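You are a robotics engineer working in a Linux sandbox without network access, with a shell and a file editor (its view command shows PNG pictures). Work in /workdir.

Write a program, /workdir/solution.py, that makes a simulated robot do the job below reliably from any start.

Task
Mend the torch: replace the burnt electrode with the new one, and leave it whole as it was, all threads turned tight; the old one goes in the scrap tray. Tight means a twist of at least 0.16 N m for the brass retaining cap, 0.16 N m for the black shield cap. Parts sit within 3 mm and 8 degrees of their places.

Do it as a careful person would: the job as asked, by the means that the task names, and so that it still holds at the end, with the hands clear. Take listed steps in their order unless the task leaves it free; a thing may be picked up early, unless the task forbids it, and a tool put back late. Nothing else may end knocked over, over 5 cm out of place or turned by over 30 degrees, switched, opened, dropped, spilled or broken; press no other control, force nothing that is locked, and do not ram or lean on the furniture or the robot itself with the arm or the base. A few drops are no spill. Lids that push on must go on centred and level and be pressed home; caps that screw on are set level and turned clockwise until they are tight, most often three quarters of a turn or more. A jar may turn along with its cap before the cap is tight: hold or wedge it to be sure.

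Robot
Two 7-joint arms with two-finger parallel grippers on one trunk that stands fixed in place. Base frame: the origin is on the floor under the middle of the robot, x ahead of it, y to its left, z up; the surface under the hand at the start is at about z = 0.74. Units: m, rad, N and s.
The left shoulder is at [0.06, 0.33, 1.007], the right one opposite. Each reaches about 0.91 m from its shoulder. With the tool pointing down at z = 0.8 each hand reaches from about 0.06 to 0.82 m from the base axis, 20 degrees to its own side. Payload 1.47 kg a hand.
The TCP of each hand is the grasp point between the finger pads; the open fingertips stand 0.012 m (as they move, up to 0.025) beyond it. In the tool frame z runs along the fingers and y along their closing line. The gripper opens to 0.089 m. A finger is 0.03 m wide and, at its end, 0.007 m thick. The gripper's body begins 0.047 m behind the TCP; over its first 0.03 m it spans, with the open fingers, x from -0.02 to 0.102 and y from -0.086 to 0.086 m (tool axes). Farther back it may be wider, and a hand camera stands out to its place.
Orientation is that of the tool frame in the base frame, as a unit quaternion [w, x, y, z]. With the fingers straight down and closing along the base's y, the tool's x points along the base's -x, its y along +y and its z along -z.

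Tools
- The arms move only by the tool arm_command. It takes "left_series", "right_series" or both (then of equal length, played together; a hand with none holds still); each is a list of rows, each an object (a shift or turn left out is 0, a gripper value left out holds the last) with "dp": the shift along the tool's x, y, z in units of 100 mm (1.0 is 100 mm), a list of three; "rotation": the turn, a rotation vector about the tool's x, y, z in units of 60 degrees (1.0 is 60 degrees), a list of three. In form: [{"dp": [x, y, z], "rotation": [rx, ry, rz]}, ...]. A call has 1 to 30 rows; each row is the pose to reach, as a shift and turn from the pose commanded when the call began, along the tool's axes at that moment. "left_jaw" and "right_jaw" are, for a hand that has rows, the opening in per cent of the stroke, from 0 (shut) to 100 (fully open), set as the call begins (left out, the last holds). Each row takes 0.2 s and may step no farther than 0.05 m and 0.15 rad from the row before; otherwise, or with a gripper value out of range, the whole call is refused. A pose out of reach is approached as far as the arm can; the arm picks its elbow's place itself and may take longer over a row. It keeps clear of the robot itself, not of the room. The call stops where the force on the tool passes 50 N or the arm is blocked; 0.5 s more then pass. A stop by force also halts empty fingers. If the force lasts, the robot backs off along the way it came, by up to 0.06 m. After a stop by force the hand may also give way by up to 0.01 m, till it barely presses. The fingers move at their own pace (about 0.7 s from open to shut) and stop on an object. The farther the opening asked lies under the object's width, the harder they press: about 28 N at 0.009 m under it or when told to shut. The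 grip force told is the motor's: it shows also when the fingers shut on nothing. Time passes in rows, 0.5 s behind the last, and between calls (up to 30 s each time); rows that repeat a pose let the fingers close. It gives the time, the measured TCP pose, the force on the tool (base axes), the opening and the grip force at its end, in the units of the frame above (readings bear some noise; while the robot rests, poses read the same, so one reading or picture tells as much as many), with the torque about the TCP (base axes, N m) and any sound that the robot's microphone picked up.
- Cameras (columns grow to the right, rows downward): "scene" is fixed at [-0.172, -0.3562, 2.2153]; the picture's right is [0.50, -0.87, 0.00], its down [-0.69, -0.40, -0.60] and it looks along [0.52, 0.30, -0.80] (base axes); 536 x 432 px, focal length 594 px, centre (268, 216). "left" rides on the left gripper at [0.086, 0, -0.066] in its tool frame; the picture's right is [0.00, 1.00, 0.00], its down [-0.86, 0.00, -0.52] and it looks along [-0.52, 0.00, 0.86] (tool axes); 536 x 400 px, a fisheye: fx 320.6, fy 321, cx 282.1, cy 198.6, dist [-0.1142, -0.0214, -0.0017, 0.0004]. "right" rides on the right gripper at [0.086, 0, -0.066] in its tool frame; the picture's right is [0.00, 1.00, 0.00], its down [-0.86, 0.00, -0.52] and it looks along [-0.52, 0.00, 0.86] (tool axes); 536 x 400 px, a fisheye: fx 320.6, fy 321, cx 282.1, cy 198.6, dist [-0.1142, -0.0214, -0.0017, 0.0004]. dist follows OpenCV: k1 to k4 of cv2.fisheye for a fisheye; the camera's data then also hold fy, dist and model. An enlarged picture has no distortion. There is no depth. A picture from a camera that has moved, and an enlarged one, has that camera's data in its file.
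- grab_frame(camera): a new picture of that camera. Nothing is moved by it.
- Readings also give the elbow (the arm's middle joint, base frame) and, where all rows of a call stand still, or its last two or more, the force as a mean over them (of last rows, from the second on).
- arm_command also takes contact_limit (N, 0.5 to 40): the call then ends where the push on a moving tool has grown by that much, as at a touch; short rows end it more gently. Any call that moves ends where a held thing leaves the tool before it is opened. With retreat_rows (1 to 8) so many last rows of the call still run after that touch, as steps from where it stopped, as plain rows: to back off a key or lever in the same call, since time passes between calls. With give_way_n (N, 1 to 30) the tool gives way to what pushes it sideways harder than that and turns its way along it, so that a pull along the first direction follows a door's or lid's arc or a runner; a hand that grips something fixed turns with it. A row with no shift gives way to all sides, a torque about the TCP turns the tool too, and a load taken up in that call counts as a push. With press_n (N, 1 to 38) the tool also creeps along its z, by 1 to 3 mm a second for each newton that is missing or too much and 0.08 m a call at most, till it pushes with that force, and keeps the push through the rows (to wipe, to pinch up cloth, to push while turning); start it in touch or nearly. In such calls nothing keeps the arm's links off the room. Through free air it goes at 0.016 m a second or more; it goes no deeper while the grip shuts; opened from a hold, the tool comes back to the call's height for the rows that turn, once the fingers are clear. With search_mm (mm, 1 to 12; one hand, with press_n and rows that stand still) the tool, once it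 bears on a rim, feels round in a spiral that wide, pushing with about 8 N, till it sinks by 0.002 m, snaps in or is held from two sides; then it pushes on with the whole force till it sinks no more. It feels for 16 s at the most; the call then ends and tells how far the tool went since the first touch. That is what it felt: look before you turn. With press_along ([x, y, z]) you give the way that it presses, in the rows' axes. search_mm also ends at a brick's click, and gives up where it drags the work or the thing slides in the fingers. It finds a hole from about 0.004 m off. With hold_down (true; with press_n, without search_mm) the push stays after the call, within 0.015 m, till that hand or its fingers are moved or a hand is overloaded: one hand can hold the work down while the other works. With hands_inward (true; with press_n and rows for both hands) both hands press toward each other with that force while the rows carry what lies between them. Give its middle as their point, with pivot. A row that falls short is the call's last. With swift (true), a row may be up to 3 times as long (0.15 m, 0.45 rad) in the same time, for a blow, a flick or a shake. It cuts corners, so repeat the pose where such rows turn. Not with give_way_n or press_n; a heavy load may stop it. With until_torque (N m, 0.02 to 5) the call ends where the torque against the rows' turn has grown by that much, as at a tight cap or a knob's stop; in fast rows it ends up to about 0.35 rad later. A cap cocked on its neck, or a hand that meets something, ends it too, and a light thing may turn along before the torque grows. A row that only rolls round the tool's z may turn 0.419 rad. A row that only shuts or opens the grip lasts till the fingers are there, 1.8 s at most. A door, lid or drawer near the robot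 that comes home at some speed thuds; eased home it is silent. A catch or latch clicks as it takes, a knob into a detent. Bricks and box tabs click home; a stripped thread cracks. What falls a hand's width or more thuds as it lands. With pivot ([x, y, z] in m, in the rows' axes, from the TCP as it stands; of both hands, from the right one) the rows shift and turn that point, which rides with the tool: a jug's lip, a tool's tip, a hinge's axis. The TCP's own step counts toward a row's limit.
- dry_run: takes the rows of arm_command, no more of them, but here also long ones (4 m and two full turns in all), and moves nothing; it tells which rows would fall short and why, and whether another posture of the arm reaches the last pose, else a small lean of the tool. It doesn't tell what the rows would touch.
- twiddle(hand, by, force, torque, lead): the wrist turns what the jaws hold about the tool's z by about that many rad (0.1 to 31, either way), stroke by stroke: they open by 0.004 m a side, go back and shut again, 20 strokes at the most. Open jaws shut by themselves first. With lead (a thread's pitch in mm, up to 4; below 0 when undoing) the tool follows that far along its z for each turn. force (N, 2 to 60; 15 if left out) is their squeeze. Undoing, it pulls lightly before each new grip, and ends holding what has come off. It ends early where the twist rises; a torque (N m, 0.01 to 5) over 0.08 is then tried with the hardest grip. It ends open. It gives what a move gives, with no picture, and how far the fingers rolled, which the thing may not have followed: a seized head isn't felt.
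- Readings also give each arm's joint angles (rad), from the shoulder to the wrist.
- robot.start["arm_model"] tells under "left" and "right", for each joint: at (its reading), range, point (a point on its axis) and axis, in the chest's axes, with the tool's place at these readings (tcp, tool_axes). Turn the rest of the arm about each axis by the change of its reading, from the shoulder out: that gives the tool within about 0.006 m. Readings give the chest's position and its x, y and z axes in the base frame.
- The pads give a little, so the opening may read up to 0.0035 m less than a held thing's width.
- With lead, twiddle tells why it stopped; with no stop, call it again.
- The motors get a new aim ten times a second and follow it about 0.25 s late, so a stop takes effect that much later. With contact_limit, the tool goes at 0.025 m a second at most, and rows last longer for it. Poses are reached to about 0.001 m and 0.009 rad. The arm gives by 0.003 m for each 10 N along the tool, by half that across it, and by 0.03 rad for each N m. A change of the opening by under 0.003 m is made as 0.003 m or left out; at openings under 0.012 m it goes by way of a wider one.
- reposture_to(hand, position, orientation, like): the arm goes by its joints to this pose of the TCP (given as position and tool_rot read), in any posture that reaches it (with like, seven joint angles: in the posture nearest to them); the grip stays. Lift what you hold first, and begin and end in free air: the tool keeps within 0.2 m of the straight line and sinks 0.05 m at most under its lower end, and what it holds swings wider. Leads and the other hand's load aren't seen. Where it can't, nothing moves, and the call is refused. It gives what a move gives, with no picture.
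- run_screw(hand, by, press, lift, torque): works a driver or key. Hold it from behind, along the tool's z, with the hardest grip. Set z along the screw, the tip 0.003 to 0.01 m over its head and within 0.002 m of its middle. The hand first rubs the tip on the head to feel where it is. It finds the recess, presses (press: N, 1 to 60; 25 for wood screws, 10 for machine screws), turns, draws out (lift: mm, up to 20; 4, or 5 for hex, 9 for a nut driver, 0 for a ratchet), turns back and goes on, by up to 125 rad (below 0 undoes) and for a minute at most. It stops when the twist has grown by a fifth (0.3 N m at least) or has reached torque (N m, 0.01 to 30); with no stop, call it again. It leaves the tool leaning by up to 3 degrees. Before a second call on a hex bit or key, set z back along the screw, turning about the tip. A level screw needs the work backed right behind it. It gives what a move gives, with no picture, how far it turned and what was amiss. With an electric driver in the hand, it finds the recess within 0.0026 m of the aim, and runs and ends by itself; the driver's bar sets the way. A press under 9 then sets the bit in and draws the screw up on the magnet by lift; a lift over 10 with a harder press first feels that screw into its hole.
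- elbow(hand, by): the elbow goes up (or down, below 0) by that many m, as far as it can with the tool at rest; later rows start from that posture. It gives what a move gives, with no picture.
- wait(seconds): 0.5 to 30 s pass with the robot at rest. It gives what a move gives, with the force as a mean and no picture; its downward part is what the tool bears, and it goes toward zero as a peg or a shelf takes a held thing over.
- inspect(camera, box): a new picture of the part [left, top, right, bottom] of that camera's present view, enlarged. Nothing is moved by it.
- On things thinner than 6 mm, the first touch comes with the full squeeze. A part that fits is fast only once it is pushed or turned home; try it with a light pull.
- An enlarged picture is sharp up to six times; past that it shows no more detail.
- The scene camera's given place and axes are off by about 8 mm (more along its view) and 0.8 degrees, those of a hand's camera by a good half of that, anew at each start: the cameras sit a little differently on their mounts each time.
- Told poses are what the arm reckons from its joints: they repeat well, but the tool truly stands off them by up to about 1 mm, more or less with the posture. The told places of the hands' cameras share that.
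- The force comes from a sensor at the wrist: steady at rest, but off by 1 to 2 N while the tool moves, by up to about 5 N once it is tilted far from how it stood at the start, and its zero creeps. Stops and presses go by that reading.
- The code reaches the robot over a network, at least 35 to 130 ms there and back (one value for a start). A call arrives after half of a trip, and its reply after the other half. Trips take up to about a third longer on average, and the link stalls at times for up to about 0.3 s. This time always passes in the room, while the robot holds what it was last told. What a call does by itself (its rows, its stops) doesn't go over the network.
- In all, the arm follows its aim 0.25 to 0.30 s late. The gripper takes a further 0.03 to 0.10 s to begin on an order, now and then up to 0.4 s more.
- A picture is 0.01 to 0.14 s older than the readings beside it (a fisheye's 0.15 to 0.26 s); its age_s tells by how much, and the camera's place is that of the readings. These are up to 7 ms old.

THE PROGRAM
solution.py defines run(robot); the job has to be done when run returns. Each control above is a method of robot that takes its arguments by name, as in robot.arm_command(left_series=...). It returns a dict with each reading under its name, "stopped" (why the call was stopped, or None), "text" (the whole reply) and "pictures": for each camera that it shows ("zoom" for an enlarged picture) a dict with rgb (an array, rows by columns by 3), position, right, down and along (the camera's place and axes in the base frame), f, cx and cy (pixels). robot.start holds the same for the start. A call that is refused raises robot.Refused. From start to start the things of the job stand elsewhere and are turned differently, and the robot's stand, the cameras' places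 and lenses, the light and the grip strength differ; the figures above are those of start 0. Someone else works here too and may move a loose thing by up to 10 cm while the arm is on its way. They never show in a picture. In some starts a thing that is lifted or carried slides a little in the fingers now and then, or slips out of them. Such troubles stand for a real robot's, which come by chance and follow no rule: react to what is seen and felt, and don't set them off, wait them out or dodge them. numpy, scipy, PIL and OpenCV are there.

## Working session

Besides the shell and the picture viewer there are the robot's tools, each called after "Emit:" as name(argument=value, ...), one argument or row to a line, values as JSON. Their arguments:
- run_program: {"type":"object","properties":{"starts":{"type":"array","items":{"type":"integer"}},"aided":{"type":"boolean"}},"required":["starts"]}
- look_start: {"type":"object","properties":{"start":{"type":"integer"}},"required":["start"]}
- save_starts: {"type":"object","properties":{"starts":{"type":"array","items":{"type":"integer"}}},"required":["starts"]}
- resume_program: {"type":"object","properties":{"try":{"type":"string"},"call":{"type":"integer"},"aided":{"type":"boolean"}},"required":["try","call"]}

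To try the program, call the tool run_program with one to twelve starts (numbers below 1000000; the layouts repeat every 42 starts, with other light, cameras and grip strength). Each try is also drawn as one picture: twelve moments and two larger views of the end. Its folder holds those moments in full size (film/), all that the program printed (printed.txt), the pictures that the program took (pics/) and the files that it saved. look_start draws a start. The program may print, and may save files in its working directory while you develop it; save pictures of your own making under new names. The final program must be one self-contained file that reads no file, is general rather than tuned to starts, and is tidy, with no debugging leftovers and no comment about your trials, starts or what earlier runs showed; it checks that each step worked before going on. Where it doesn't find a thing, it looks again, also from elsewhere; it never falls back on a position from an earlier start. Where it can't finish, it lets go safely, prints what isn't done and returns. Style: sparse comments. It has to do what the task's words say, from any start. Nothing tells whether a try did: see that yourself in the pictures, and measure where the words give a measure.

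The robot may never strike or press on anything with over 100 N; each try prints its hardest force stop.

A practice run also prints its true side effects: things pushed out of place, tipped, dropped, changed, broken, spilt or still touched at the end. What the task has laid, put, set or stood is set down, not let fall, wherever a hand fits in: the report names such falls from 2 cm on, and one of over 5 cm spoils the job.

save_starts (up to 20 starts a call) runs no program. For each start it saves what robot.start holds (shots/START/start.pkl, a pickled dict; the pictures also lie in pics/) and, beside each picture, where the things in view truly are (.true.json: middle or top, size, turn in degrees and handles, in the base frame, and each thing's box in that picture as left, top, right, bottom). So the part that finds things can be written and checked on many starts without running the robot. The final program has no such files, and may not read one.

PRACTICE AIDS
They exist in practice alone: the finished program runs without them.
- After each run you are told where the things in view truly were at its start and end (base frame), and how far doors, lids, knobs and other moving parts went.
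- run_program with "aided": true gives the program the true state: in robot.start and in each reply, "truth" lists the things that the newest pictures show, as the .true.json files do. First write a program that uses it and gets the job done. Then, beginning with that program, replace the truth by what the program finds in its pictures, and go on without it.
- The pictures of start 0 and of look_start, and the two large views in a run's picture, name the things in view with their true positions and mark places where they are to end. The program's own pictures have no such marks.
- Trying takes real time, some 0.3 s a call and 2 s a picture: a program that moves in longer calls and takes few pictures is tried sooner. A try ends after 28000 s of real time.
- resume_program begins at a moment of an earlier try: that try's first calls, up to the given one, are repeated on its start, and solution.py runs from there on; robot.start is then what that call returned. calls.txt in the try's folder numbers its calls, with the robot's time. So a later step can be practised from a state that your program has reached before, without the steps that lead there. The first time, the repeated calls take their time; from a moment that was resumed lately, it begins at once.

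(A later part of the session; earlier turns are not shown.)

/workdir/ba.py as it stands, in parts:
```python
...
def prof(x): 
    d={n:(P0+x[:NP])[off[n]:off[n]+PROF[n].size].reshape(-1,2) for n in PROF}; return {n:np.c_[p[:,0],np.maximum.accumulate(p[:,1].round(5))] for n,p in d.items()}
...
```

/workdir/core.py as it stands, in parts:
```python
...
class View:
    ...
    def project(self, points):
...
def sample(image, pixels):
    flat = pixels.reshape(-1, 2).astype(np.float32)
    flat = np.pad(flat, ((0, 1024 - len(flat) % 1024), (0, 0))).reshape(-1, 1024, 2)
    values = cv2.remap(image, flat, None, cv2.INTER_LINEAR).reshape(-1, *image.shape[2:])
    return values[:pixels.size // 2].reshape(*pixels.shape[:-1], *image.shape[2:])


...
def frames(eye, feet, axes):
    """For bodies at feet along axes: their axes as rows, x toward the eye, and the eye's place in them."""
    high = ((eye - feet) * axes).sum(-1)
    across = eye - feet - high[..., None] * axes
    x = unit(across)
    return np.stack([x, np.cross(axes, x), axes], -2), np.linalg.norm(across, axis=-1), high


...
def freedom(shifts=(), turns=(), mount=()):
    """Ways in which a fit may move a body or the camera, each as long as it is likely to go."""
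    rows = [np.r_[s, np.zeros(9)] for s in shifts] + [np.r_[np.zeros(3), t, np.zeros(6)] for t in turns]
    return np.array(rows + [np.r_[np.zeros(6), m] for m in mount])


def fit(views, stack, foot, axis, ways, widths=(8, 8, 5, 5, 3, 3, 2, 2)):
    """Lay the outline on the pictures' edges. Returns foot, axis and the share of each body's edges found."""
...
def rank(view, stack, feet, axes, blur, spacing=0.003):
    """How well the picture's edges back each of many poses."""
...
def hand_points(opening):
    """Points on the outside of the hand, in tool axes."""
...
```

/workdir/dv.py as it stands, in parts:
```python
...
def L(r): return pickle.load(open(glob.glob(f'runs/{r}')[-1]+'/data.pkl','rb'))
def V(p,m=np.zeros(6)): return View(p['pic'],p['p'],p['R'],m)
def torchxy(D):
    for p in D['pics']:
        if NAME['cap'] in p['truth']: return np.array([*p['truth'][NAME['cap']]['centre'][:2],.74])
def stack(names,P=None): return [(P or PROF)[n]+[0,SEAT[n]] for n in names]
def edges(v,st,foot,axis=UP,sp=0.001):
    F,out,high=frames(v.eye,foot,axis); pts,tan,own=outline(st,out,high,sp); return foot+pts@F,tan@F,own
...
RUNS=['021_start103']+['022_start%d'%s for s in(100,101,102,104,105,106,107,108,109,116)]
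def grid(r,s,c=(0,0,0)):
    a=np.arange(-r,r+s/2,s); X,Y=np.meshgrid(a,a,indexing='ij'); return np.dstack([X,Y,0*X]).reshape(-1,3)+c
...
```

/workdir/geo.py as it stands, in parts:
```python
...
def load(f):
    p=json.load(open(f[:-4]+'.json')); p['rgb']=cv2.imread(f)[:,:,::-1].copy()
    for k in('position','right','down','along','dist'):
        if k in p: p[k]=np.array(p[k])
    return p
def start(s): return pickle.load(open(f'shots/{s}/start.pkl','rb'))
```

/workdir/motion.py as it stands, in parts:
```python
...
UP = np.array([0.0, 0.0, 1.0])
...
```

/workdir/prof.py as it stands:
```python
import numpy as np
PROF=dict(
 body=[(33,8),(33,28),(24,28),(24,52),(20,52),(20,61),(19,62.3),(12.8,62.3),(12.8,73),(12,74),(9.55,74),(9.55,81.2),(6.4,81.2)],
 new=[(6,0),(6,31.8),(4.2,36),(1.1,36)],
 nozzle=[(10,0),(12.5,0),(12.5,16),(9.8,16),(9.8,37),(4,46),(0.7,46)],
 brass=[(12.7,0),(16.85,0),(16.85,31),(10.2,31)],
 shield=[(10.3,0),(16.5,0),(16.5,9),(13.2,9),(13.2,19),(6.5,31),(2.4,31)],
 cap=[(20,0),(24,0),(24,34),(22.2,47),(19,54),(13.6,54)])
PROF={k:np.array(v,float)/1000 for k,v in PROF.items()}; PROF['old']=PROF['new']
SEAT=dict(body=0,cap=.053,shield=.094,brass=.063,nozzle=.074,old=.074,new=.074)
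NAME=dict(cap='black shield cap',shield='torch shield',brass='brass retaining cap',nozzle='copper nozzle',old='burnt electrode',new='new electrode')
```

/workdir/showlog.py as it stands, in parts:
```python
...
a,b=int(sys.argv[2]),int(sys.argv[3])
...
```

View /workdir/start0/pics/000_scene.png

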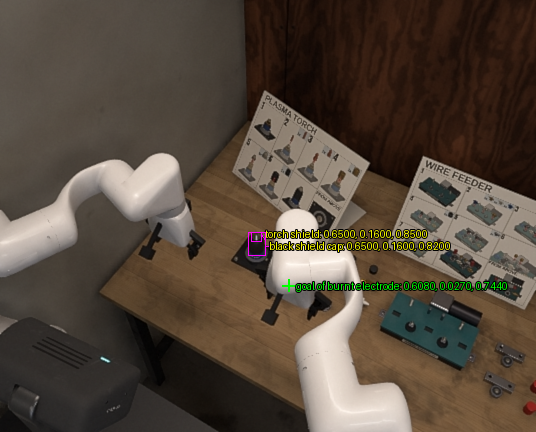

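```bash
cd /workdir && cat mont.py layouts.py showlog.py; python -c "
from dv import *
ims=[]
for r in RUNS[:3]:
    D=L(r)
    ps=[p for p in D['pics'] if p['tag'] in('start','survey')]
    ims+= [p['pic']['rgb'][:,:,::-1] for p in ps[1:5]]
rows=[np.hstack(ims[i*4:i*4+4]) for i in range(3)]
cv2.imwrite('v/a.png',np.vstack(rows))
from collections import Counter
print(Counter(p['tag'] for p in D['pics']))
print(D['pics'][1]['pic'].keys()); print(D['truth'].keys()); print(D['truth']['scrap tray'])
"
```

```text
import sys,cv2,numpy as np
def mont(files,cols,out,scale=1.0,labels=None):
    ims=[cv2.imread(f) if isinstance(f,str) else f for f in files]
    h=max(i.shape[0] for i in ims); w=max(i.shape[1] for i in ims)
    rows=(len(ims)+cols-1)//cols
    M=np.zeros((rows*h,cols*w,3),np.uint8)
    for k,i in enumerate(ims):
        i=i.copy()
        if labels: cv2.putText(i,str(labels[k]),(4,16),0,0.55,(0,255,255),2)
        M[k//cols*h:k//cols*h+i.shape[0],k%cols*w:k%cols*w+i.shape[1]]=i
    if scale!=1: M=cv2.resize(M,None,fx=scale,fy=scale,interpolation=cv2.INTER_AREA if scale<1 else cv2.INTER_CUBIC)
    cv2.imwrite(out,M)
if __name__=='__main__':
    mont(sys.argv[4:],int(sys.argv[2]),sys.argv[1],float(sys.argv[3]),labels=[f.split('/')[-1][:-4] for f in sys.argv[4:]])
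import json,numpy as np,glob
def things(s):
    t={}
    for f in glob.glob(f'shots/{s}/pics/*.true.json'):
        for x in json.load(open(f))['things']: t.setdefault(x['name'],x)
    return t
if __name__=='__main__':
  for s in range(42):
    t=things(s); T=np.array(t['black shield cap']['centre'][:2]); 
    if 'new electrode' not in t: print(s,T,'no electrode in view'); continue
    E=np.array(t['new electrode']['centre'][:2]); Y=np.array(t['scrap tray']['centre'][:2]) if 'scrap tray' in t else T*np.nan
    near=sorted((np.linalg.norm(np.array(x['centre'][:2])-E),n) for n,x in t.items() if 'centre' in x and n not in('new electrode','torch shield'))[:2]
    print(s,T,'E-T',(E-T).round(3),'L %.3f R %.3f'%(np.linalg.norm(E-[.06,.33]),np.linalg.norm(E-[.06,-.33])),'tray',(Y-T).round(2),'L %.3f'%np.linalg.norm(Y-[.06,.33]),[(round(d,3),n) for d,n in near])
import pickle,sys,numpy as np
np.set_printoptions(precision=4, suppress=True, linewidth=220)
D=pickle.load(open(f'runs/{sys.argv[1]}/data.pkl','rb'))
a,b=int(sys.argv[2]),int(sys.argv[3])
for i,l in enumerate(D['log']):
    if not a<=i<b: continue
    R=l['R']; yaw=np.degrees(np.arctan2(-R[0,1],R[1,1]))%360
    if len(sys.argv)>4 and not(l['stop'] or any('heard' in t or 'leant' in t for t in l['text'])): continue
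    print(i,l['t'],l['p'],'y%.0f'%yaw,'w',l['w'],'F',l['F'],'el %.2f'%l['elbow'][1],l['held'],(l['stop'] or '')[:70].replace('stopped in row ','').replace('(left hand): ',''),[t for t in l['text'] if 'heard' in t or 'leant' in t] or '')
Counter({'held': 22, 'spot': 5, 'down': 5, 'wide': 5, 'over': 5, 'in': 5, 'survey': 4, 'ring': 4, 'cal': 4, 'table_cap': 2, 'torch_shield': 2, 'table_shield': 2, 'table_brass': 2, 'torch_nozzle': 2, 'table_nozzle': 2, 'start': 1, 'torch_old': 1, 'tray': 1, 'table_old': 1, 'torch_bare': 1, 'table_new': 1, 'between_new': 1, 'torch_new': 1, 'between_nozzle': 1, 'between_brass': 1, 'torch_brass': 1, 'between_shield': 1, 'between_cap': 1, 'torch_cap': 1})
dict_keys(['position', 'right', 'down', 'along', 'f', 'cx', 'cy', 'fy', 'dist', 'model', 'age_s', 'rgb'])
dict_keys(['new electrode', 'torch shield', 'black shield cap', 'plasma scrap', 'blue wire guide', 'drive roll', 'scrap tray', 'white wire guide', 'leaflet', 'pressure arm', 'black roll knob', 'brass wire guide', 'copper nozzle', 'brass retaining cap', 'burnt electrode'])
{'name': 'scrap tray', 'centre': [0.589, 0.01, 0.752], 'size': [0.09, 0.08, 0.025], 'yaw': -87.0, 'tilt': 0, 'foot_top_z': [0.74, 0.765]}
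```

View /workdir/v/a.png

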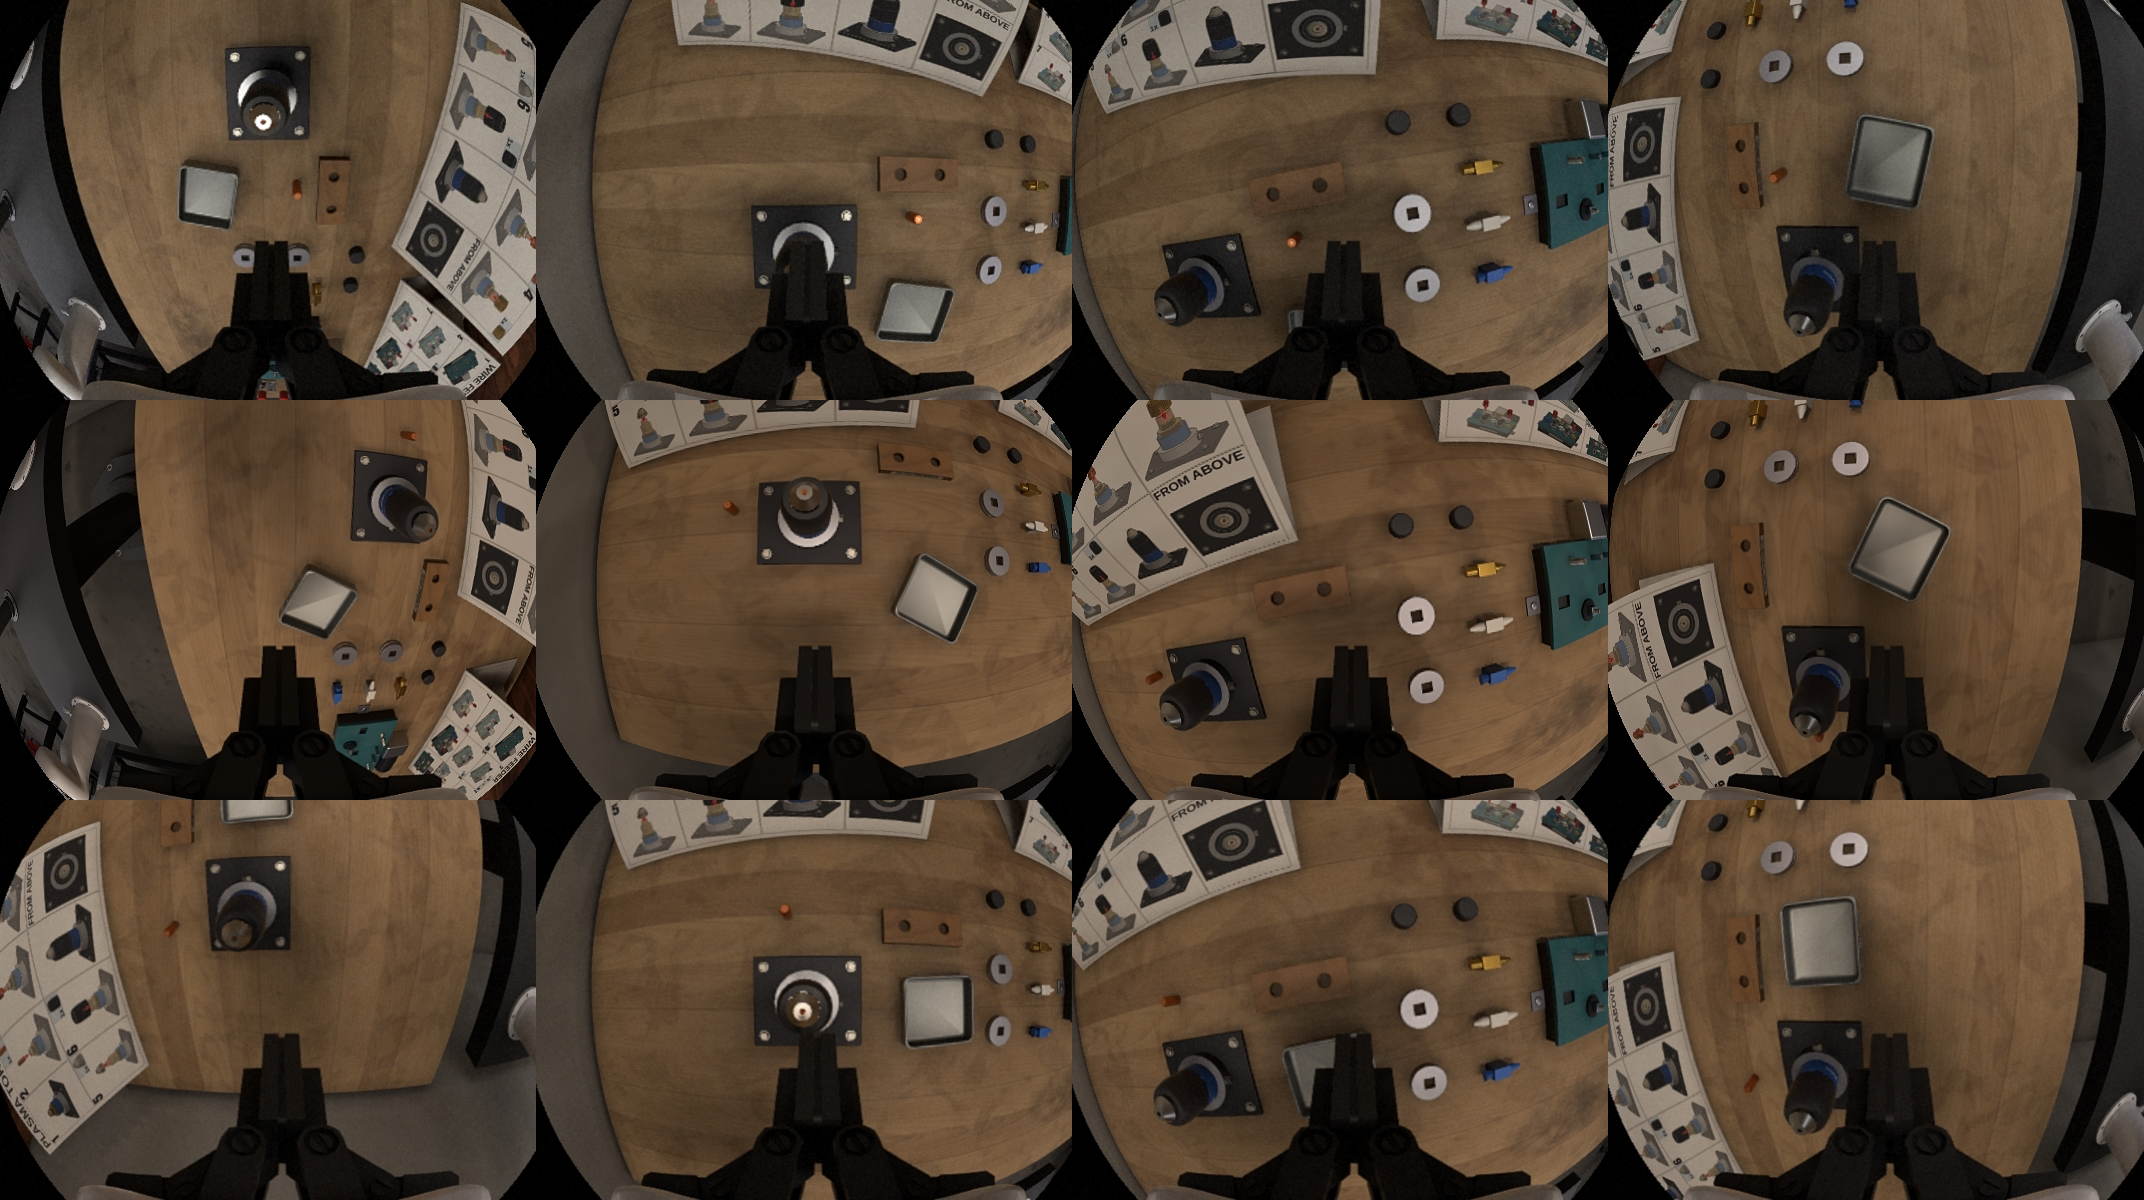

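```bash
cd /workdir && cat > t2.py <<'E'
from dv import *
import time
for r in RUNS:
    D=L(r); T=torchxy(D)
    ps=[p for p in D['pics'] if p['tag'] in('start','survey')][:3]
    X,Y=np.meshgrid(np.arange(.4,.85,.005),np.arange(-.1,.42,.005),indexing='ij'); feet=np.dstack([X,Y,0*X+.74]).reshape(-1,3)
    out=[]
    t0=time.time(); tot=0
    for p in ps:
        v=V(p); s=rank(v,stack(['body','cap','shield']),feet,UP,1.5,0.006)
        i=s.argmax(); far=np.linalg.norm(feet-feet[i],axis=1)>.03
        tot=tot+cv2.dilate(s.reshape(X.shape),np.ones((3,3))).ravel()
        out.append('%s %.2f/%.2f'%((1000*(feet[i]-T)[:2]).round(),s[i],s[far].max()))
    i=tot.argmax(); far=np.linalg.norm(feet-feet[i],axis=1)>.03
    print(r,out,(1000*(feet[i]-T)[:2]).round(),'%.2f/%.2f'%(tot[i],tot[far].max()),'%.1fs'%(time.time()-t0))
E
python t2.py
```

```text
021_start103 ['[ 0. -5.] 0.47/0.23', '[-5.  0.] 0.43/0.20', '[0. 5.] 0.42/0.19'] [-5.  0.] 1.33/0.60 1.5s
022_start100 ['[5. 0.] 0.40/0.23', '[-5. -5.] 0.57/0.21', '[-5.  0.] 0.63/0.28'] [ 0. -5.] 1.60/0.63 1.5s
022_start101 ['[-5.  0.] 0.48/0.24', '[ 0. -5.] 0.59/0.23', '[5. 0.] 0.53/0.23'] [ 0. -5.] 1.60/0.55 1.4s
022_start102 ['[-5.  0.] 0.44/0.19', '[0. 0.] 0.53/0.23', '[5. 0.] 0.58/0.24'] [ 0. -5.] 1.55/0.52 1.5s
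022_start104 ['[ 0. -5.] 0.44/0.26', '[ 0. -5.] 0.45/0.23', '[0. 5.] 0.48/0.21'] [-5.  0.] 1.37/0.51 1.5s
022_start105 ['[-5.  0.] 0.56/0.29', '[ 0. -5.] 0.59/0.25', '[5. 0.] 0.44/0.23'] [ 0. -5.] 1.58/0.70 1.4s
022_start106 ['[ 5. -5.] 0.55/0.22', '[ 0. -5.] 0.62/0.18', '[-5.  0.] 0.65/0.18'] [ 0. -5.] 1.81/0.48 1.4s
022_start107 ['[-5.  0.] 0.34/0.21', '[0. 0.] 0.54/0.19', '[0. 0.] 0.58/0.20'] [-5. -5.] 1.46/0.46 1.4s
022_start108 ['[ 0. -5.] 0.44/0.27', '[0. 0.] 0.55/0.23', '[0. 0.] 0.60/0.20'] [-5. -5.] 1.60/0.49 1.3s
022_start109 ['[0. 5.] 0.51/0.28', '[-5.  5.] 0.55/0.26', '[-5.  0.] 0.33/0.23'] [-5.  0.] 1.40/0.73 1.4s
022_start116 ['[ 5. 10.] 0.45/0.26', '[10.  5.] 0.51/0.24', '[0. 0.] 0.61/0.21'] [5. 5.] 1.57/0.49 1.5s
```

```bash
cd /workdir && cat > t3.py <<'E'
from dv import *
def tones(v): return np.log(cv2.GaussianBlur(v.rgb.astype(np.float32),(0,0),0.8 if 'dist' in v.picture else 2.5)+4)@np.array([[1,0,0],[-1,-1,1],[0,1,0]],np.float32)
def woodtone(D,T):
    cells=grid(.2,.01,T); s=np.vstack([sample(tones(v),v.project(cells)) for v in [V(p) for p in D['pics'] if p['tag']=='survey']]); s=s[s[:,2]>0]
    w=np.median(s,0)
    for k in range(3): w=np.median(s[(np.abs(s-w)<[.12,.2,.7]).all(1)],0)
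    return w
def flesh(prof):
    z=np.linspace(0.12,.88,6)*prof[-1,1]; r=np.interp(z,prof[:,1],prof[:,0])
    return np.vstack([np.c_[r*np.cos(a),r*np.sin(a),z] for a in(-.6,0,.6)])
if __name__=='__main__':
  M=pickle.load(open('mounts.pkl','rb')); S={}
  for r in RUNS:
    D=L(r); m,T=M[r]; w=woodtone(D,T); print(r,w)
    for p in D['pics']:
        if p['tag'] not in('wide','survey','spot','tray') and not p['tag'].startswith('table'): continue
        v=V(p,m); t=tones(v)-w
        for n,N in NAME.items():
            x=p['truth'].get(N)
            if not x or x['tilt']>5: continue
            foot=np.array(x['centre'])-UP*PROF[n][-1,1]/2
            if foot[2]>.746 or p['held']==n: continue
            F,_,_=frames(v.eye,foot,UP); px=v.project(foot+flesh(PROF[n])@F)
            if 'dist' in p['pic'] and (px[:,1].max()>235 or np.hypot(*(px-[282,198]).T).max()>240) or (px<3).any() or (px>np.array(v.rgb.shape[1::-1])-4).any(): continue
            S.setdefault((n,'dist' in p['pic']),[]).append(np.median(sample(t,px),0))
  for k in sorted(S): print(k,len(S[k]),*np.percentile(S[k],[0,5,50,95,100],axis=0).T.round(2))
E
python t3.py
```

```text
021_start103 [ 0.227 -0.329  4.371]
022_start100 [ 0.29  -0.383  4.338]
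022_start101 [ 0.271 -0.368  4.351]
022_start102 [ 0.283 -0.377  4.415]
022_start104 [ 0.28  -0.395  4.348]
022_start105 [ 0.287 -0.412  4.358]
022_start106 [ 0.213 -0.341  4.505]
022_start107 [ 0.264 -0.377  4.432]
022_start108 [ 0.347 -0.451  4.358]
022_start109 [ 0.287 -0.392  4.331]
022_start116 [ 0.269 -0.373  4.468]
('brass', False) 19 [0.2  0.2  0.21 0.22 0.22] [-0.92 -0.91 -0.76 -0.69 -0.69] [-0.63 -0.59 -0.48 -0.31 -0.29]
('brass', True) 23 [-0.06  0.04  0.17  0.25  0.25] [-1.   -0.98 -0.58 -0.3  -0.23] [-1.19 -0.94 -0.69 -0.29  0.35]
('cap', False) 19 [-0.05 -0.05 -0.03 -0.02 -0.02] [0.09 0.1  0.12 0.15 0.15] [-1.16 -1.15 -0.99 -0.84 -0.82]
('cap', True) 44 [-0.07 -0.06 -0.01  0.03  0.08] [-0.01  0.    0.07  0.23  0.24] [-1.93 -1.81 -1.46 -1.15 -0.96]
('new', False) 17 [0.26 0.26 0.49 0.55 0.55] [-0.67 -0.65 -0.53 -0.25 -0.24] [-1.09 -1.09 -0.85  0.45  0.5 ]
('new', True) 61 [0.11 0.14 0.41 0.49 0.51] [-0.64 -0.62 -0.42 -0.14  0.02] [-1.32 -1.05 -0.75 -0.53 -0.28]
('nozzle', False) 19 [0.49 0.49 0.51 0.53 0.54] [-0.66 -0.65 -0.61 -0.54 -0.51] [-0.88 -0.83 -0.7  -0.56 -0.48]
('nozzle', True) 12 [0.46 0.46 0.47 0.51 0.54] [-0.57 -0.55 -0.48 -0.42 -0.41] [-0.97 -0.94 -0.84 -0.67 -0.65]
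('old', False) 10 [-0.05 -0.05 -0.03 -0.02 -0.01] [0.24 0.25 0.27 0.28 0.28] [-1.9  -1.81 -1.58 -1.37 -1.32]
('old', True) 14 [-0.21 -0.13 -0.06 -0.    0.03] [0.18 0.18 0.22 0.26 0.27] [-1.97 -1.96 -1.47 -0.63  0.16]
('shield', False) 19 [-0.07 -0.07 -0.02 -0.01 -0.  ] [0.01 0.01 0.03 0.11 0.12] [-0.41 -0.4  -0.3  -0.14 -0.14]
('shield', True) 52 [-0.12 -0.11 -0.05  0.02  0.04] [-0.16 -0.06  0.08  0.16  0.19] [-0.94 -0.87 -0.47 -0.11  0.39]
```

```bash
cd /workdir && cat > t4.py <<'E'
from dv import *
import time
M=pickle.load(open('mounts.pkl','rb')); S={}
GRIP=dict(cap=.033,shield=.027,brass=.031,nozzle=.044,old=.039,new=.039)
def locate(v,st,foot,axis,offs,ways):
    s=rank(v,st,foot+offs,axis,3,0.002); f=foot+offs[s.argmax()]
    return fit([v],st,f,axis,ways,(5,5,3,3,2))
rng=np.random.default_rng(0); t0=time.time(); N=0
for r in RUNS:
    D=L(r); m,T=M[r]; dT=T-torchxy(D)
    for i,p in enumerate(D['pics']):
        tag=p['tag']
        if tag.startswith(('table_','between_')):
            n=tag.split('_')[1]; x=p['truth'].get(NAME[n])
            if not x or x['tilt']>5: continue
            foot=np.array(x['centre'])-UP*PROF[n][-1,1]/2; foot[2]=.744 if foot[2]>.743 else .74
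            v=V(p,m); f,a,s=locate(v,[PROF[n]],foot+np.r_[rng.uniform(-.005,.005,2),0],UP,grid(.008,.0007),freedom(np.eye(3)[:2]*.002)); N+=1
            S.setdefault(tag,[]).append([*(1000*(f-foot-dT)[:2]),s[0]])
        elif tag in('held','over') and p['held']:
            n=p['held']; x=p['truth'].get(NAME[n])
            if not x or x['tilt']>5: continue
            foot=np.array(x['centre'])-UP*PROF[n][-1,1]/2
            if abs(p['R'][2,2])<.99: continue
            v=V(p,m); nom=p['p']+p['R'][:,2]*GRIP[n]; R=p['R']
            f,a,s=locate(v,[PROF[n]],nom,-R[:,2],np.arange(-.003,.02,.0005)[:,None]*R[:,2],freedom((R*[.0003,.0005,.003]).T,[R[:,1]*.02])); N+=1
            d=1000*R.T@(f-nom); e=1000*R.T@(foot+dT-nom)
            S.setdefault('held_'+n,[]).append([*(d-e),d[0],d[1],np.degrees((R.T@a)[0]),s[0]])
            if abs((d-e)[2])>1.5 or e[2]>2: print(r,i,n,d,e,s)
print((time.time()-t0)/N)
for k in sorted(S): print(k,len(S[k]),*np.percentile(S[k],[0,50,100],axis=0).T.round(2))
E
python t4.py
```

```text
022_start102 76 shield [0.09  0.363 2.444] [ 0.468 -0.251  2.203] [0.714]
022_start107 16 cap [0.076 0.247 8.329] [-0.05   0.628  8.398] [0.64]
022_start107 82 shield [-0.066  1.024 17.811] [  1.354 -24.254 108.141] [0.146]
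022_start108 20 shield [ 0.06   0.376 -3.325] [ 1.556 -0.636 48.   ] [0.048]
022_start116 34 nozzle [-0.054  0.534  1.434] [ 0.548  0.32  -0.1  ] [0.606]
0.05771543645741606
between_brass 9 [-0.55  0.21  0.57] [-0.35  0.14  0.8 ] [0.59 0.72 0.78]
between_cap 8 [-0.61 -0.04  0.64] [-0.32  0.26  0.53] [0.63 0.69 0.82]
between_new 13 [-1.36  0.03  2.45] [-0.77  0.26  1.32] [0.5  0.62 0.8 ]
between_nozzle 9 [-0.77  0.03  0.58] [-0.74 -0.22  0.6 ] [0.55 0.66 0.74]
between_shield 9 [-1.03 -0.18  0.58] [-0.56  0.25  0.56] [0.59 0.68 0.69]
held_brass 57 [-0.88 -0.29  0.66] [-0.77 -0.    0.8 ] [-0.56  0.19  1.08] [-1.34 -0.2   0.75] [-0.52  0.03  0.79] [-0.41 -0.08  0.32] [0.57 0.73 0.78]
held_cap 57 [-1.12 -0.15  0.86] [-1.03  0.04  0.67] [-0.5   0.24  1.2 ] [-1.23 -0.08  0.93] [-0.59  0.04  0.61] [-0.57 -0.09  0.51] [0.46 0.67 0.74]
held_new 27 [-1.29 -0.48  1.28] [-0.99 -0.35  0.59] [-1.31 -0.06  0.91] [-0.54 -0.3  -0.09] [-0.39  0.02  0.34] [-0.83  0.81  1.59] [0.32 0.44 0.57]
held_nozzle 47 [-1.03 -0.37  0.32] [-0.9   0.08  1.06] [-0.46  0.59  1.53] [-0.9  -0.28  0.41] [-0.44  0.04  0.53] [-0.89 -0.28  0.12] [0.48 0.59 0.67]
held_old 20 [-1.51 -0.1   1.38] [-0.85  0.11  0.98] [-1.03 -0.03  0.89] [-0.45 -0.17  0.09] [-0.15  0.21  0.37] [-0.96  0.32  1.69] [0.24 0.35 0.55]
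held_shield 47 [-1.5  -0.09  0.74] [-0.64  0.02 25.28] [-90.33   0.17   1.07] [-1.2  -0.32  0.89] [-0.55  0.04  1.02] [-0.79 -0.23  0.31] [0.05 0.65 0.72]
table_brass 19 [-0.63  0.1   0.67] [-0.83  0.19  0.86] [0.61 0.74 0.82]
table_cap 19 [-0.66  0.04  0.57] [-0.6   0.21  1.  ] [0.6  0.73 0.79]
table_new 17 [-0.76  0.07  2.96] [-0.52  0.34  2.58] [0.48 0.64 0.89]
table_nozzle 20 [-11.     0.11   0.61] [-0.58 -0.15  6.1 ] [0.03 0.76 0.82]
table_old 10 [-0.48  0.16  0.76] [-0.65 -0.2   0.56] [0.62 0.7  0.72]
table_shield 19 [-1.22 -0.13  0.78] [-1.    0.18  0.61] [0.53 0.66 0.7 ]
```

```bash
cd /workdir && cat > t5.py <<'E'
from dv import *
M=pickle.load(open('mounts.pkl','rb')); S={}
def locate(v,st,foot,axis,offs,ways):
    s=rank(v,st,foot+offs,axis,3,0.002); f=foot+offs[s.argmax()]
    return fit([v],st,f,axis,ways,(5,5,3,3,2))
for r in RUNS:
    D=L(r); m,T=M[r]; T0=torchxy(D); out=[]; bare=False; zs=[]
    for i,p in enumerate(D['pics']):
        tag=p['tag']
        if not tag.startswith('torch_'): continue
        n=tag[6:]
        if n=='bare': bare=True
        on=dict(shield=['nozzle','brass','shield'],nozzle=['nozzle'],old=['old'],new=['new'],bare=[],brass=['nozzle','brass'],cap=['cap','shield'])[n]
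        v=V(p,m); f,a,s=fit([v],stack(['body']+on),T,UP,freedom(np.eye(3)[:2]*.001),(8,5,5,3,3,2))
        out.append('%s %s'%(n,(1000*(f-T)[:2]).round(1)))
        if n!='bare':
            g,a,s2=locate(v,[PROF[n]],f+UP*SEAT[n],UP,np.arange(-.003,.02,.0005)[:,None]*UP,freedom([UP*.002]))
            x=p['truth'].get(NAME[n]); tz=x['centre'][2]-PROF[n][-1,1]/2-.74-SEAT[n] if x else np.nan
            zs.append('%s %.1f(%.1f) %.2f'%(n,1000*(g[2]-.74-SEAT[n]),1000*tz,s2[0]))
    print(r,(1000*(T-T0)[:2]).round(1),' '.join(out)); print('     ',' | '.join(zs))
E
python t5.py
```

```text
021_start103 [-0.4  0.8] shield [ 0.5 -0.1] nozzle [ 0.2 -0.1] old [ 0.2 -0.1] bare [ 0.1 -0.1] new [0.1 0.3] nozzle [-0.1  0. ] brass [ 0.1 -0.2] shield [0.2 0. ] cap [0.1 0. ]
      shield -0.1(0.5) 0.52 | nozzle -0.2(-0.0) 0.56 | old -0.1(-0.0) 0.49 | new 0.2(-0.0) 0.53 | nozzle -0.7(-0.0) 0.46 | brass -0.0(0.5) 0.47 | shield -0.8(0.5) 0.50 | cap -0.0(-0.0) 0.56
022_start100 [-0.4  0. ] shield [-0.4  0.4] nozzle [-0.4  0.2] old [-0.3  0.1] bare [-0.4 -0. ] new [-0.3  0.2] nozzle [-0.3  0.1] brass [-0.3  0.2] shield [-0.1 -0.1] cap [-0.4  0.1]
      shield -0.1(0.5) 0.68 | nozzle -0.2(-0.0) 0.70 | old -0.2(-0.0) 0.57 | new -0.4(-0.0) 0.50 | nozzle -0.4(-0.0) 0.36 | brass 0.1(0.5) 0.58 | shield 0.8(0.5) 0.24 | cap -0.0(-0.0) 0.65
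022_start101 [-0.4  0.4] shield [ 0.4 -0. ] nozzle [-0.2 -0.2] old [0.4 0.3] bare [ 0.5 -0.8] new [0.1 0. ] nozzle [ 0.4 -0.2] brass [ 0.4 -0.1] shield [ 0.4 -0.1] cap [ 0.3 -0.1]
      shield -0.0(0.5) 0.55 | nozzle -0.1(-0.0) 0.55 | old -0.0(-0.0) 0.50 | new -0.7(-0.0) 0.52 | nozzle -0.9(-0.0) 0.39 | brass 0.1(0.5) 0.49 | shield 0.5(0.5) 0.44 | cap -0.3(-0.0) 0.58
022_start102 [ 0.3 -0.9] shield [-0.4 -0.3] nozzle [-0.2 -0. ] old [-0.1 -0.2] bare [-0.1 -0.2] new [-0.3 -0.1] nozzle [-0.1 -0.1] brass [-0.1 -0.1] shield [-0.1  0.2] cap [0.  0.1]
      shield -0.1(0.5) 0.64 | nozzle -0.1(-0.0) 0.61 | old -0.1(-0.0) 0.57 | new -0.3(-0.0) 0.47 | nozzle -0.1(-0.0) 0.68 | brass 0.0(0.5) 0.60 | shield 0.3(0.5) 0.64 | cap -0.2(-0.0) 0.67
022_start104 [ 0.4 -0.2] shield [-0.3 -0.3] nozzle [ 0.2 -0.3] old [-0.1  0.4] bare [-0.2 -0.6] new [0. 0.] nozzle [ 0.1 -0.2] brass [-0.   0.2] shield [-0.2 -0.1] cap [-0.   0.2]
      shield -0.1(0.5) 0.51 | nozzle -0.1(-0.0) 0.38 | old -0.0(-0.0) 0.46 | new -0.4(-0.0) 0.52 | nozzle -0.6(-0.0) 0.37 | brass 0.0(0.5) 0.43 | shield -0.2(0.5) 0.45 | cap 0.0(-0.0) 0.51
022_start105 [0.1 0.6] shield [1.4 0.4] nozzle [-0.1  0. ] old [0.1 0.6] bare [-0.2  0. ] new [0.1 0.2] nozzle [0.4 0.4] brass [0.1 0.2] shield [0.1 0.4] cap [0.  0.3]
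      shield 0.3(0.5) 0.66 | nozzle 0.0(-0.0) 0.64 | old -0.0(-0.0) 0.57 | new -0.5(-0.0) 0.61 | nozzle -0.2(-0.0) 0.31 | brass 0.1(0.5) 0.57 | shield 0.5(0.5) 0.65 | cap -0.2(-0.0) 0.65
022_start106 [ 0.3 -0.7] shield [-0.2  0.2] nozzle [ 0.  -0.2] old [0.5 0.4] bare [-0.1 -0.2] new [-0.  0.] nozzle [ 0.2 -0.2] brass [0.1 0. ] shield [0.1 0.1] cap [ 0.2 -0. ]
      shield 0.0(0.5) 0.65 | nozzle -0.2(-0.0) 0.69 | old 0.0(-0.0) 0.58 | new 0.3(-0.0) 0.59 | nozzle 0.3(-0.0) 0.66 | brass -0.1(0.5) 0.57 | shield -0.2(0.5) 0.52 | cap -0.1(-0.0) 0.64
022_start107 [-0.3 -0.2] shield [ 0.2 -0.3] nozzle [0.1 0.2] old [0.6 0.7] bare [ 0.1 -0.6] new [ 0.  -0.4] nozzle [ 0.1 -0.2] brass [0.2 0.1]
      shield -0.2(0.5) 0.50 | nozzle 0.5(-0.0) 0.48 | old -0.1(-0.0) 0.51 | new 0.1(-0.0) 0.45 | nozzle -1.1(-0.0) 0.47 | brass 0.0(0.5) 0.50
022_start108 [ 0.3 -2. ] shield [ 0.  -0.1]
      shield 2.7(0.5) 0.36
022_start109 [-0.1  0.4] shield [ 0.  -0.1] nozzle [0.2 0.3] old [0.1 0.3] bare [-0.2 -0.5] new [-0.1  0.2] nozzle [ 0.4 -0.1] brass [0.2 0.1] shield [ 0.  -0.1] cap [0.1 0. ]
      shield 0.0(0.5) 0.64 | nozzle -0.1(-0.0) 0.66 | old 0.1(-0.0) 0.56 | new -0.4(-0.0) 0.39 | nozzle -0.0(-0.0) 0.37 | brass -0.0(0.5) 0.56 | shield 1.8(0.5) 0.44 | cap -0.3(-0.0) 0.64
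022_start116 [0.9 0.3] shield [-0.   0.2] nozzle [ 0.2 -0.1] old [ 0.1 -0.1] bare [ 0.1 -0.2]
      shield -0.0(0.5) 0.48 | nozzle -0.5(-0.0) 0.65 | old 0.1(-0.0) 0.56
```

```bash
cd /workdir && cat > t6.py <<'E'
from dv import *
from t3 import tones,woodtone,flesh
import time
M=pickle.load(open('mounts.pkl','rb')); S={}
TONE=dict(brass=((.17,-.65,-.55),(.14,.35,.8)),cap=((-.02,.1,-1.35),(.12,.2,.6)),new=((.42,-.45,-.6),(.2,.3,.9)),nozzle=((.42,-.45,-.6),(.2,.3,.9)),old=((-.05,.24,-1.5),(.13,.15,.7)),shield=((-.04,.08,-.45),(.12,.2,.8)))
def unmasked(v,w):
    h=hand_points(w); h=h[(h[:,2]>-.05)&(h[:,0]<.03)]
    px=v.project(v.tcp+h@v.tool.T); px=np.vstack([px,[[100,400],[460,400]]])
    return cv2.fillConvexPoly(np.ones(v.rgb.shape[:2],np.uint8),cv2.convexHull(px.astype(np.int32)),0)
if __name__=='__main__':
  t0=time.time();N=0
  for r in RUNS:
    D=L(r); m,T=M[r]; w=woodtone(D,T)
    for i,p in enumerate(D['pics']):
        if p['tag'] not in('wide','survey','fail') or 'dist' not in p['pic']: continue
        v=V(p,m); t=tones(v)-w; ok=unmasked(v,p['w']); v.edges[...,:2]*=ok[...,None]
        for n,Nm in NAME.items():
            x=p['truth'].get(Nm)
            if not x or x['tilt']>5: continue
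            foot=np.array(x['centre'])-UP*PROF[n][-1,1]/2
            if foot[2]>.742 or p['held']==n: continue
            c=v.project(np.array(x['centre']))
            if sample(ok.astype(np.float32),c[None])[0]<1 or np.hypot(*(c-[282,198]))>250 or c[1]<15: continue
            like=((np.abs(t-TONE[n][0])<TONE[n][1]).all(2)&(ok>0)).astype(np.float32)
            feet=grid(.3,.003,T+[-.03,-.02,0]); F,_,_=frames(v.eye,feet,np.broadcast_to(UP,feet.shape))
            col=sample(like,v.project(feet[:,None]+flesh(PROF[n])@F)).mean(1); k=col>.3; feet,col=feet[k],col[k]
            if not len(feet): print(r,i,n,'none'); continue
            s=rank(v,[PROF[n]],feet,UP,1.2,0.003)*(0.5+0.5*col); near=np.linalg.norm(feet-foot,axis=1)<.008; far=np.linalg.norm(feet-foot,axis=1)>.02; N+=1
            a=s[near].max() if near.any() else 0; b=s[far].max() if far.any() else 0
            S.setdefault(n,[]).append([a,b,a-b,len(feet)])
            if a<b: print(r,i,p['tag'],n,'%.2f %.2f'%(a,b),feet[s.argmax()]-T,c)
  print((time.time()-t0)/N)
  for k in sorted(S): print(k,len(S[k]),*np.percentile(S[k],[0,10,50,100],axis=0).T.round(2))
E
python t6.py
```

```text
022_start100 61 wide shield 0.30 0.38 [ 0.237 -0.068  0.   ] [279.238 227.705]
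022_start101 61 wide shield 0.19 0.23 [ 0.21 -0.14  0.  ] [281.125 223.268]
022_start104 61 wide shield 0.19 0.21 [ 0.156 -0.185  0.   ] [278.871 226.99 ]
022_start105 70 wide shield 0.21 0.23 [ 0.156 -0.176  0.   ] [281.12  224.144]
022_start107 70 wide shield 0.28 0.31 [ 0.243 -0.044  0.   ] [278.462 225.482]
022_start107 78 wide shield 0.35 0.36 [ 0.231 -0.059  0.   ] [279.289 146.562]
0.2834917523644187
brass 18 [0.35 0.47 0.58 0.77] [0.08 0.15 0.21 0.46] [0.15 0.26 0.35 0.54] [148.  218.2 411.  485. ]
cap 28 [0.19 0.24 0.65 0.77] [0.04 0.05 0.07 0.14] [0.08 0.21 0.57 0.7 ] [ 84.  204.2 248.  401. ]
new 57 [0.17 0.33 0.42 0.51] [-0.04 -0.    0.    0.4 ] [0.   0.27 0.4  0.53] [  8.   17.8  34.  228. ]
nozzle 17 [0.21 0.27 0.47 0.68] [-0.01 -0.    0.1   0.31] [0.03 0.09 0.4  0.6 ] [ 54.  86. 107. 264.]
shield 34 [0.19 0.26 0.41 0.67] [0.2  0.2  0.24 0.52] [-0.08 -0.02  0.15  0.47] [13688. 14134. 16081. 28188.]
```

```bash
cd /workdir && cat > t7.py <<'E'
from dv import *
from t3 import tones,woodtone,flesh
from t6 import TONE
TONE['old']=TONE['old']
M=pickle.load(open('mounts.pkl','rb')); S={}
def locate(v,st,foot,axis,offs,ways):
    s=rank(v,st,foot+offs,axis,3,0.002); f=foot+offs[s.argmax()]
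    return fit([v],st,f,axis,ways,(5,5,3,3,2))
for r in RUNS:
    D=L(r); m,T=M[r]; w=woodtone(D,T)
    for i,p in enumerate(D['pics']):
        tag=p['tag']
        if not tag.startswith('torch_'): continue
        n=tag[6:]; v=V(p,m); t=tones(v)-w
        for kind,k in(('in',n),('out',dict(shield='cap',brass='shield',nozzle='brass',new='nozzle',old='nozzle',bare='new').get(n)),('out2',dict(bare='old').get(n))):
            if k in(None,'bare'): continue
            g,a,s=locate(v,[PROF[k]],T+UP*SEAT[k],UP,np.arange(-.002,.02,.0005)[:,None]*UP,freedom(np.diag([.0003,.0003,.002])))
            F,_,_=frames(v.eye,g,UP); col=sample((np.abs(t-TONE[k][0])<TONE[k][1]).all(2).astype(np.float32),v.project(g+flesh(PROF[k])@F)).mean()
            S.setdefault((k,kind),[]).append([s[0],col,1000*(g[2]-.74-SEAT[k])])
for k in sorted(S): print(k,len(S[k]),*np.percentile(S[k],[0,10,50,90,100],axis=0).T.round(2))
E
python t7.py; python - <<'E'
import pickle,glob,json,numpy as np
S=set()
for s in range(42):
    d=pickle.load(open(f'/workdir/shots/{s}/start.pkl','rb'))
    z=set()
    for f in glob.glob(f'/workdir/shots/{s}/pics/*.true.json'):
        for x in json.load(open(f))['things']:
            if x['name'] in('black shield cap',): z.add(tuple(x['foot_top_z']))
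    S.add((tuple(np.round(d['chest position'],3)),tuple(z)))
print(S)
E
```

```text
('brass', 'in') 9 [0.43 0.46 0.56 0.6  0.6 ] [0.9  0.94 0.95 1.   1.  ] [-0.08 -0.02  0.07  0.44  0.59]
('brass', 'out') 19 [0.07 0.08 0.08 0.1  0.11] [0.18 0.35 0.51 0.57 0.59] [ 3.83  4.74  7.44  9.41 17.19]
('cap', 'in') 8 [0.51 0.55 0.65 0.67 0.68] [0.56 0.67 0.97 1.   1.  ] [-0.45 -0.23 -0.01  0.29  0.33]
('cap', 'out') 19 [0.12 0.16 0.19 0.22 0.23] [0. 0. 0. 0. 0.] [-3.69 -3.5  -1.94  1.41  2.47]
('new', 'in') 9 [0.51 0.52 0.6  0.61 0.62] [0.72 0.72 0.78 0.79 0.83] [-0.57 -0.42 -0.18  0.36  0.61]
('new', 'out') 10 [0.13 0.13 0.15 0.17 0.17] [0. 0. 0. 0. 0.] [-1.94 -1.19  2.66  6.18  6.22]
('nozzle', 'in') 19 [0.48 0.51 0.66 0.71 0.74] [0.78 0.83 0.89 0.89 0.94] [-0.89 -0.63 -0.28  0.08  0.2 ]
('nozzle', 'out') 19 [0.1  0.1  0.12 0.14 0.16] [0.   0.   0.   0.33 0.36] [-2.48 -2.24 -1.89 -1.2  -0.7 ]
('old', 'in') 10 [0.45 0.49 0.56 0.58 0.61] [0.72 0.76 0.78 0.83 0.83] [-0.37 -0.22  0.46  0.72  0.75]
('old', 'out2') 10 [0.13 0.13 0.15 0.17 0.17] [0.05 0.06 0.11 0.12 0.14] [-1.94 -1.19  2.66  6.18  6.22]
('shield', 'in') 19 [0.51 0.52 0.64 0.68 0.69] [0.67 0.81 0.83 0.89 0.89] [-0.53 -0.35  0.07  0.45  0.94]
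('shield', 'out') 9 [0.1  0.11 0.12 0.13 0.15] [0. 0. 0. 0. 0.] [-1.44 -1.1  -0.7  -0.16 -0.12]
{((np.float64(0.0), np.float64(0.0), np.float64(1.007)), ((0.793, 0.847),))}
```

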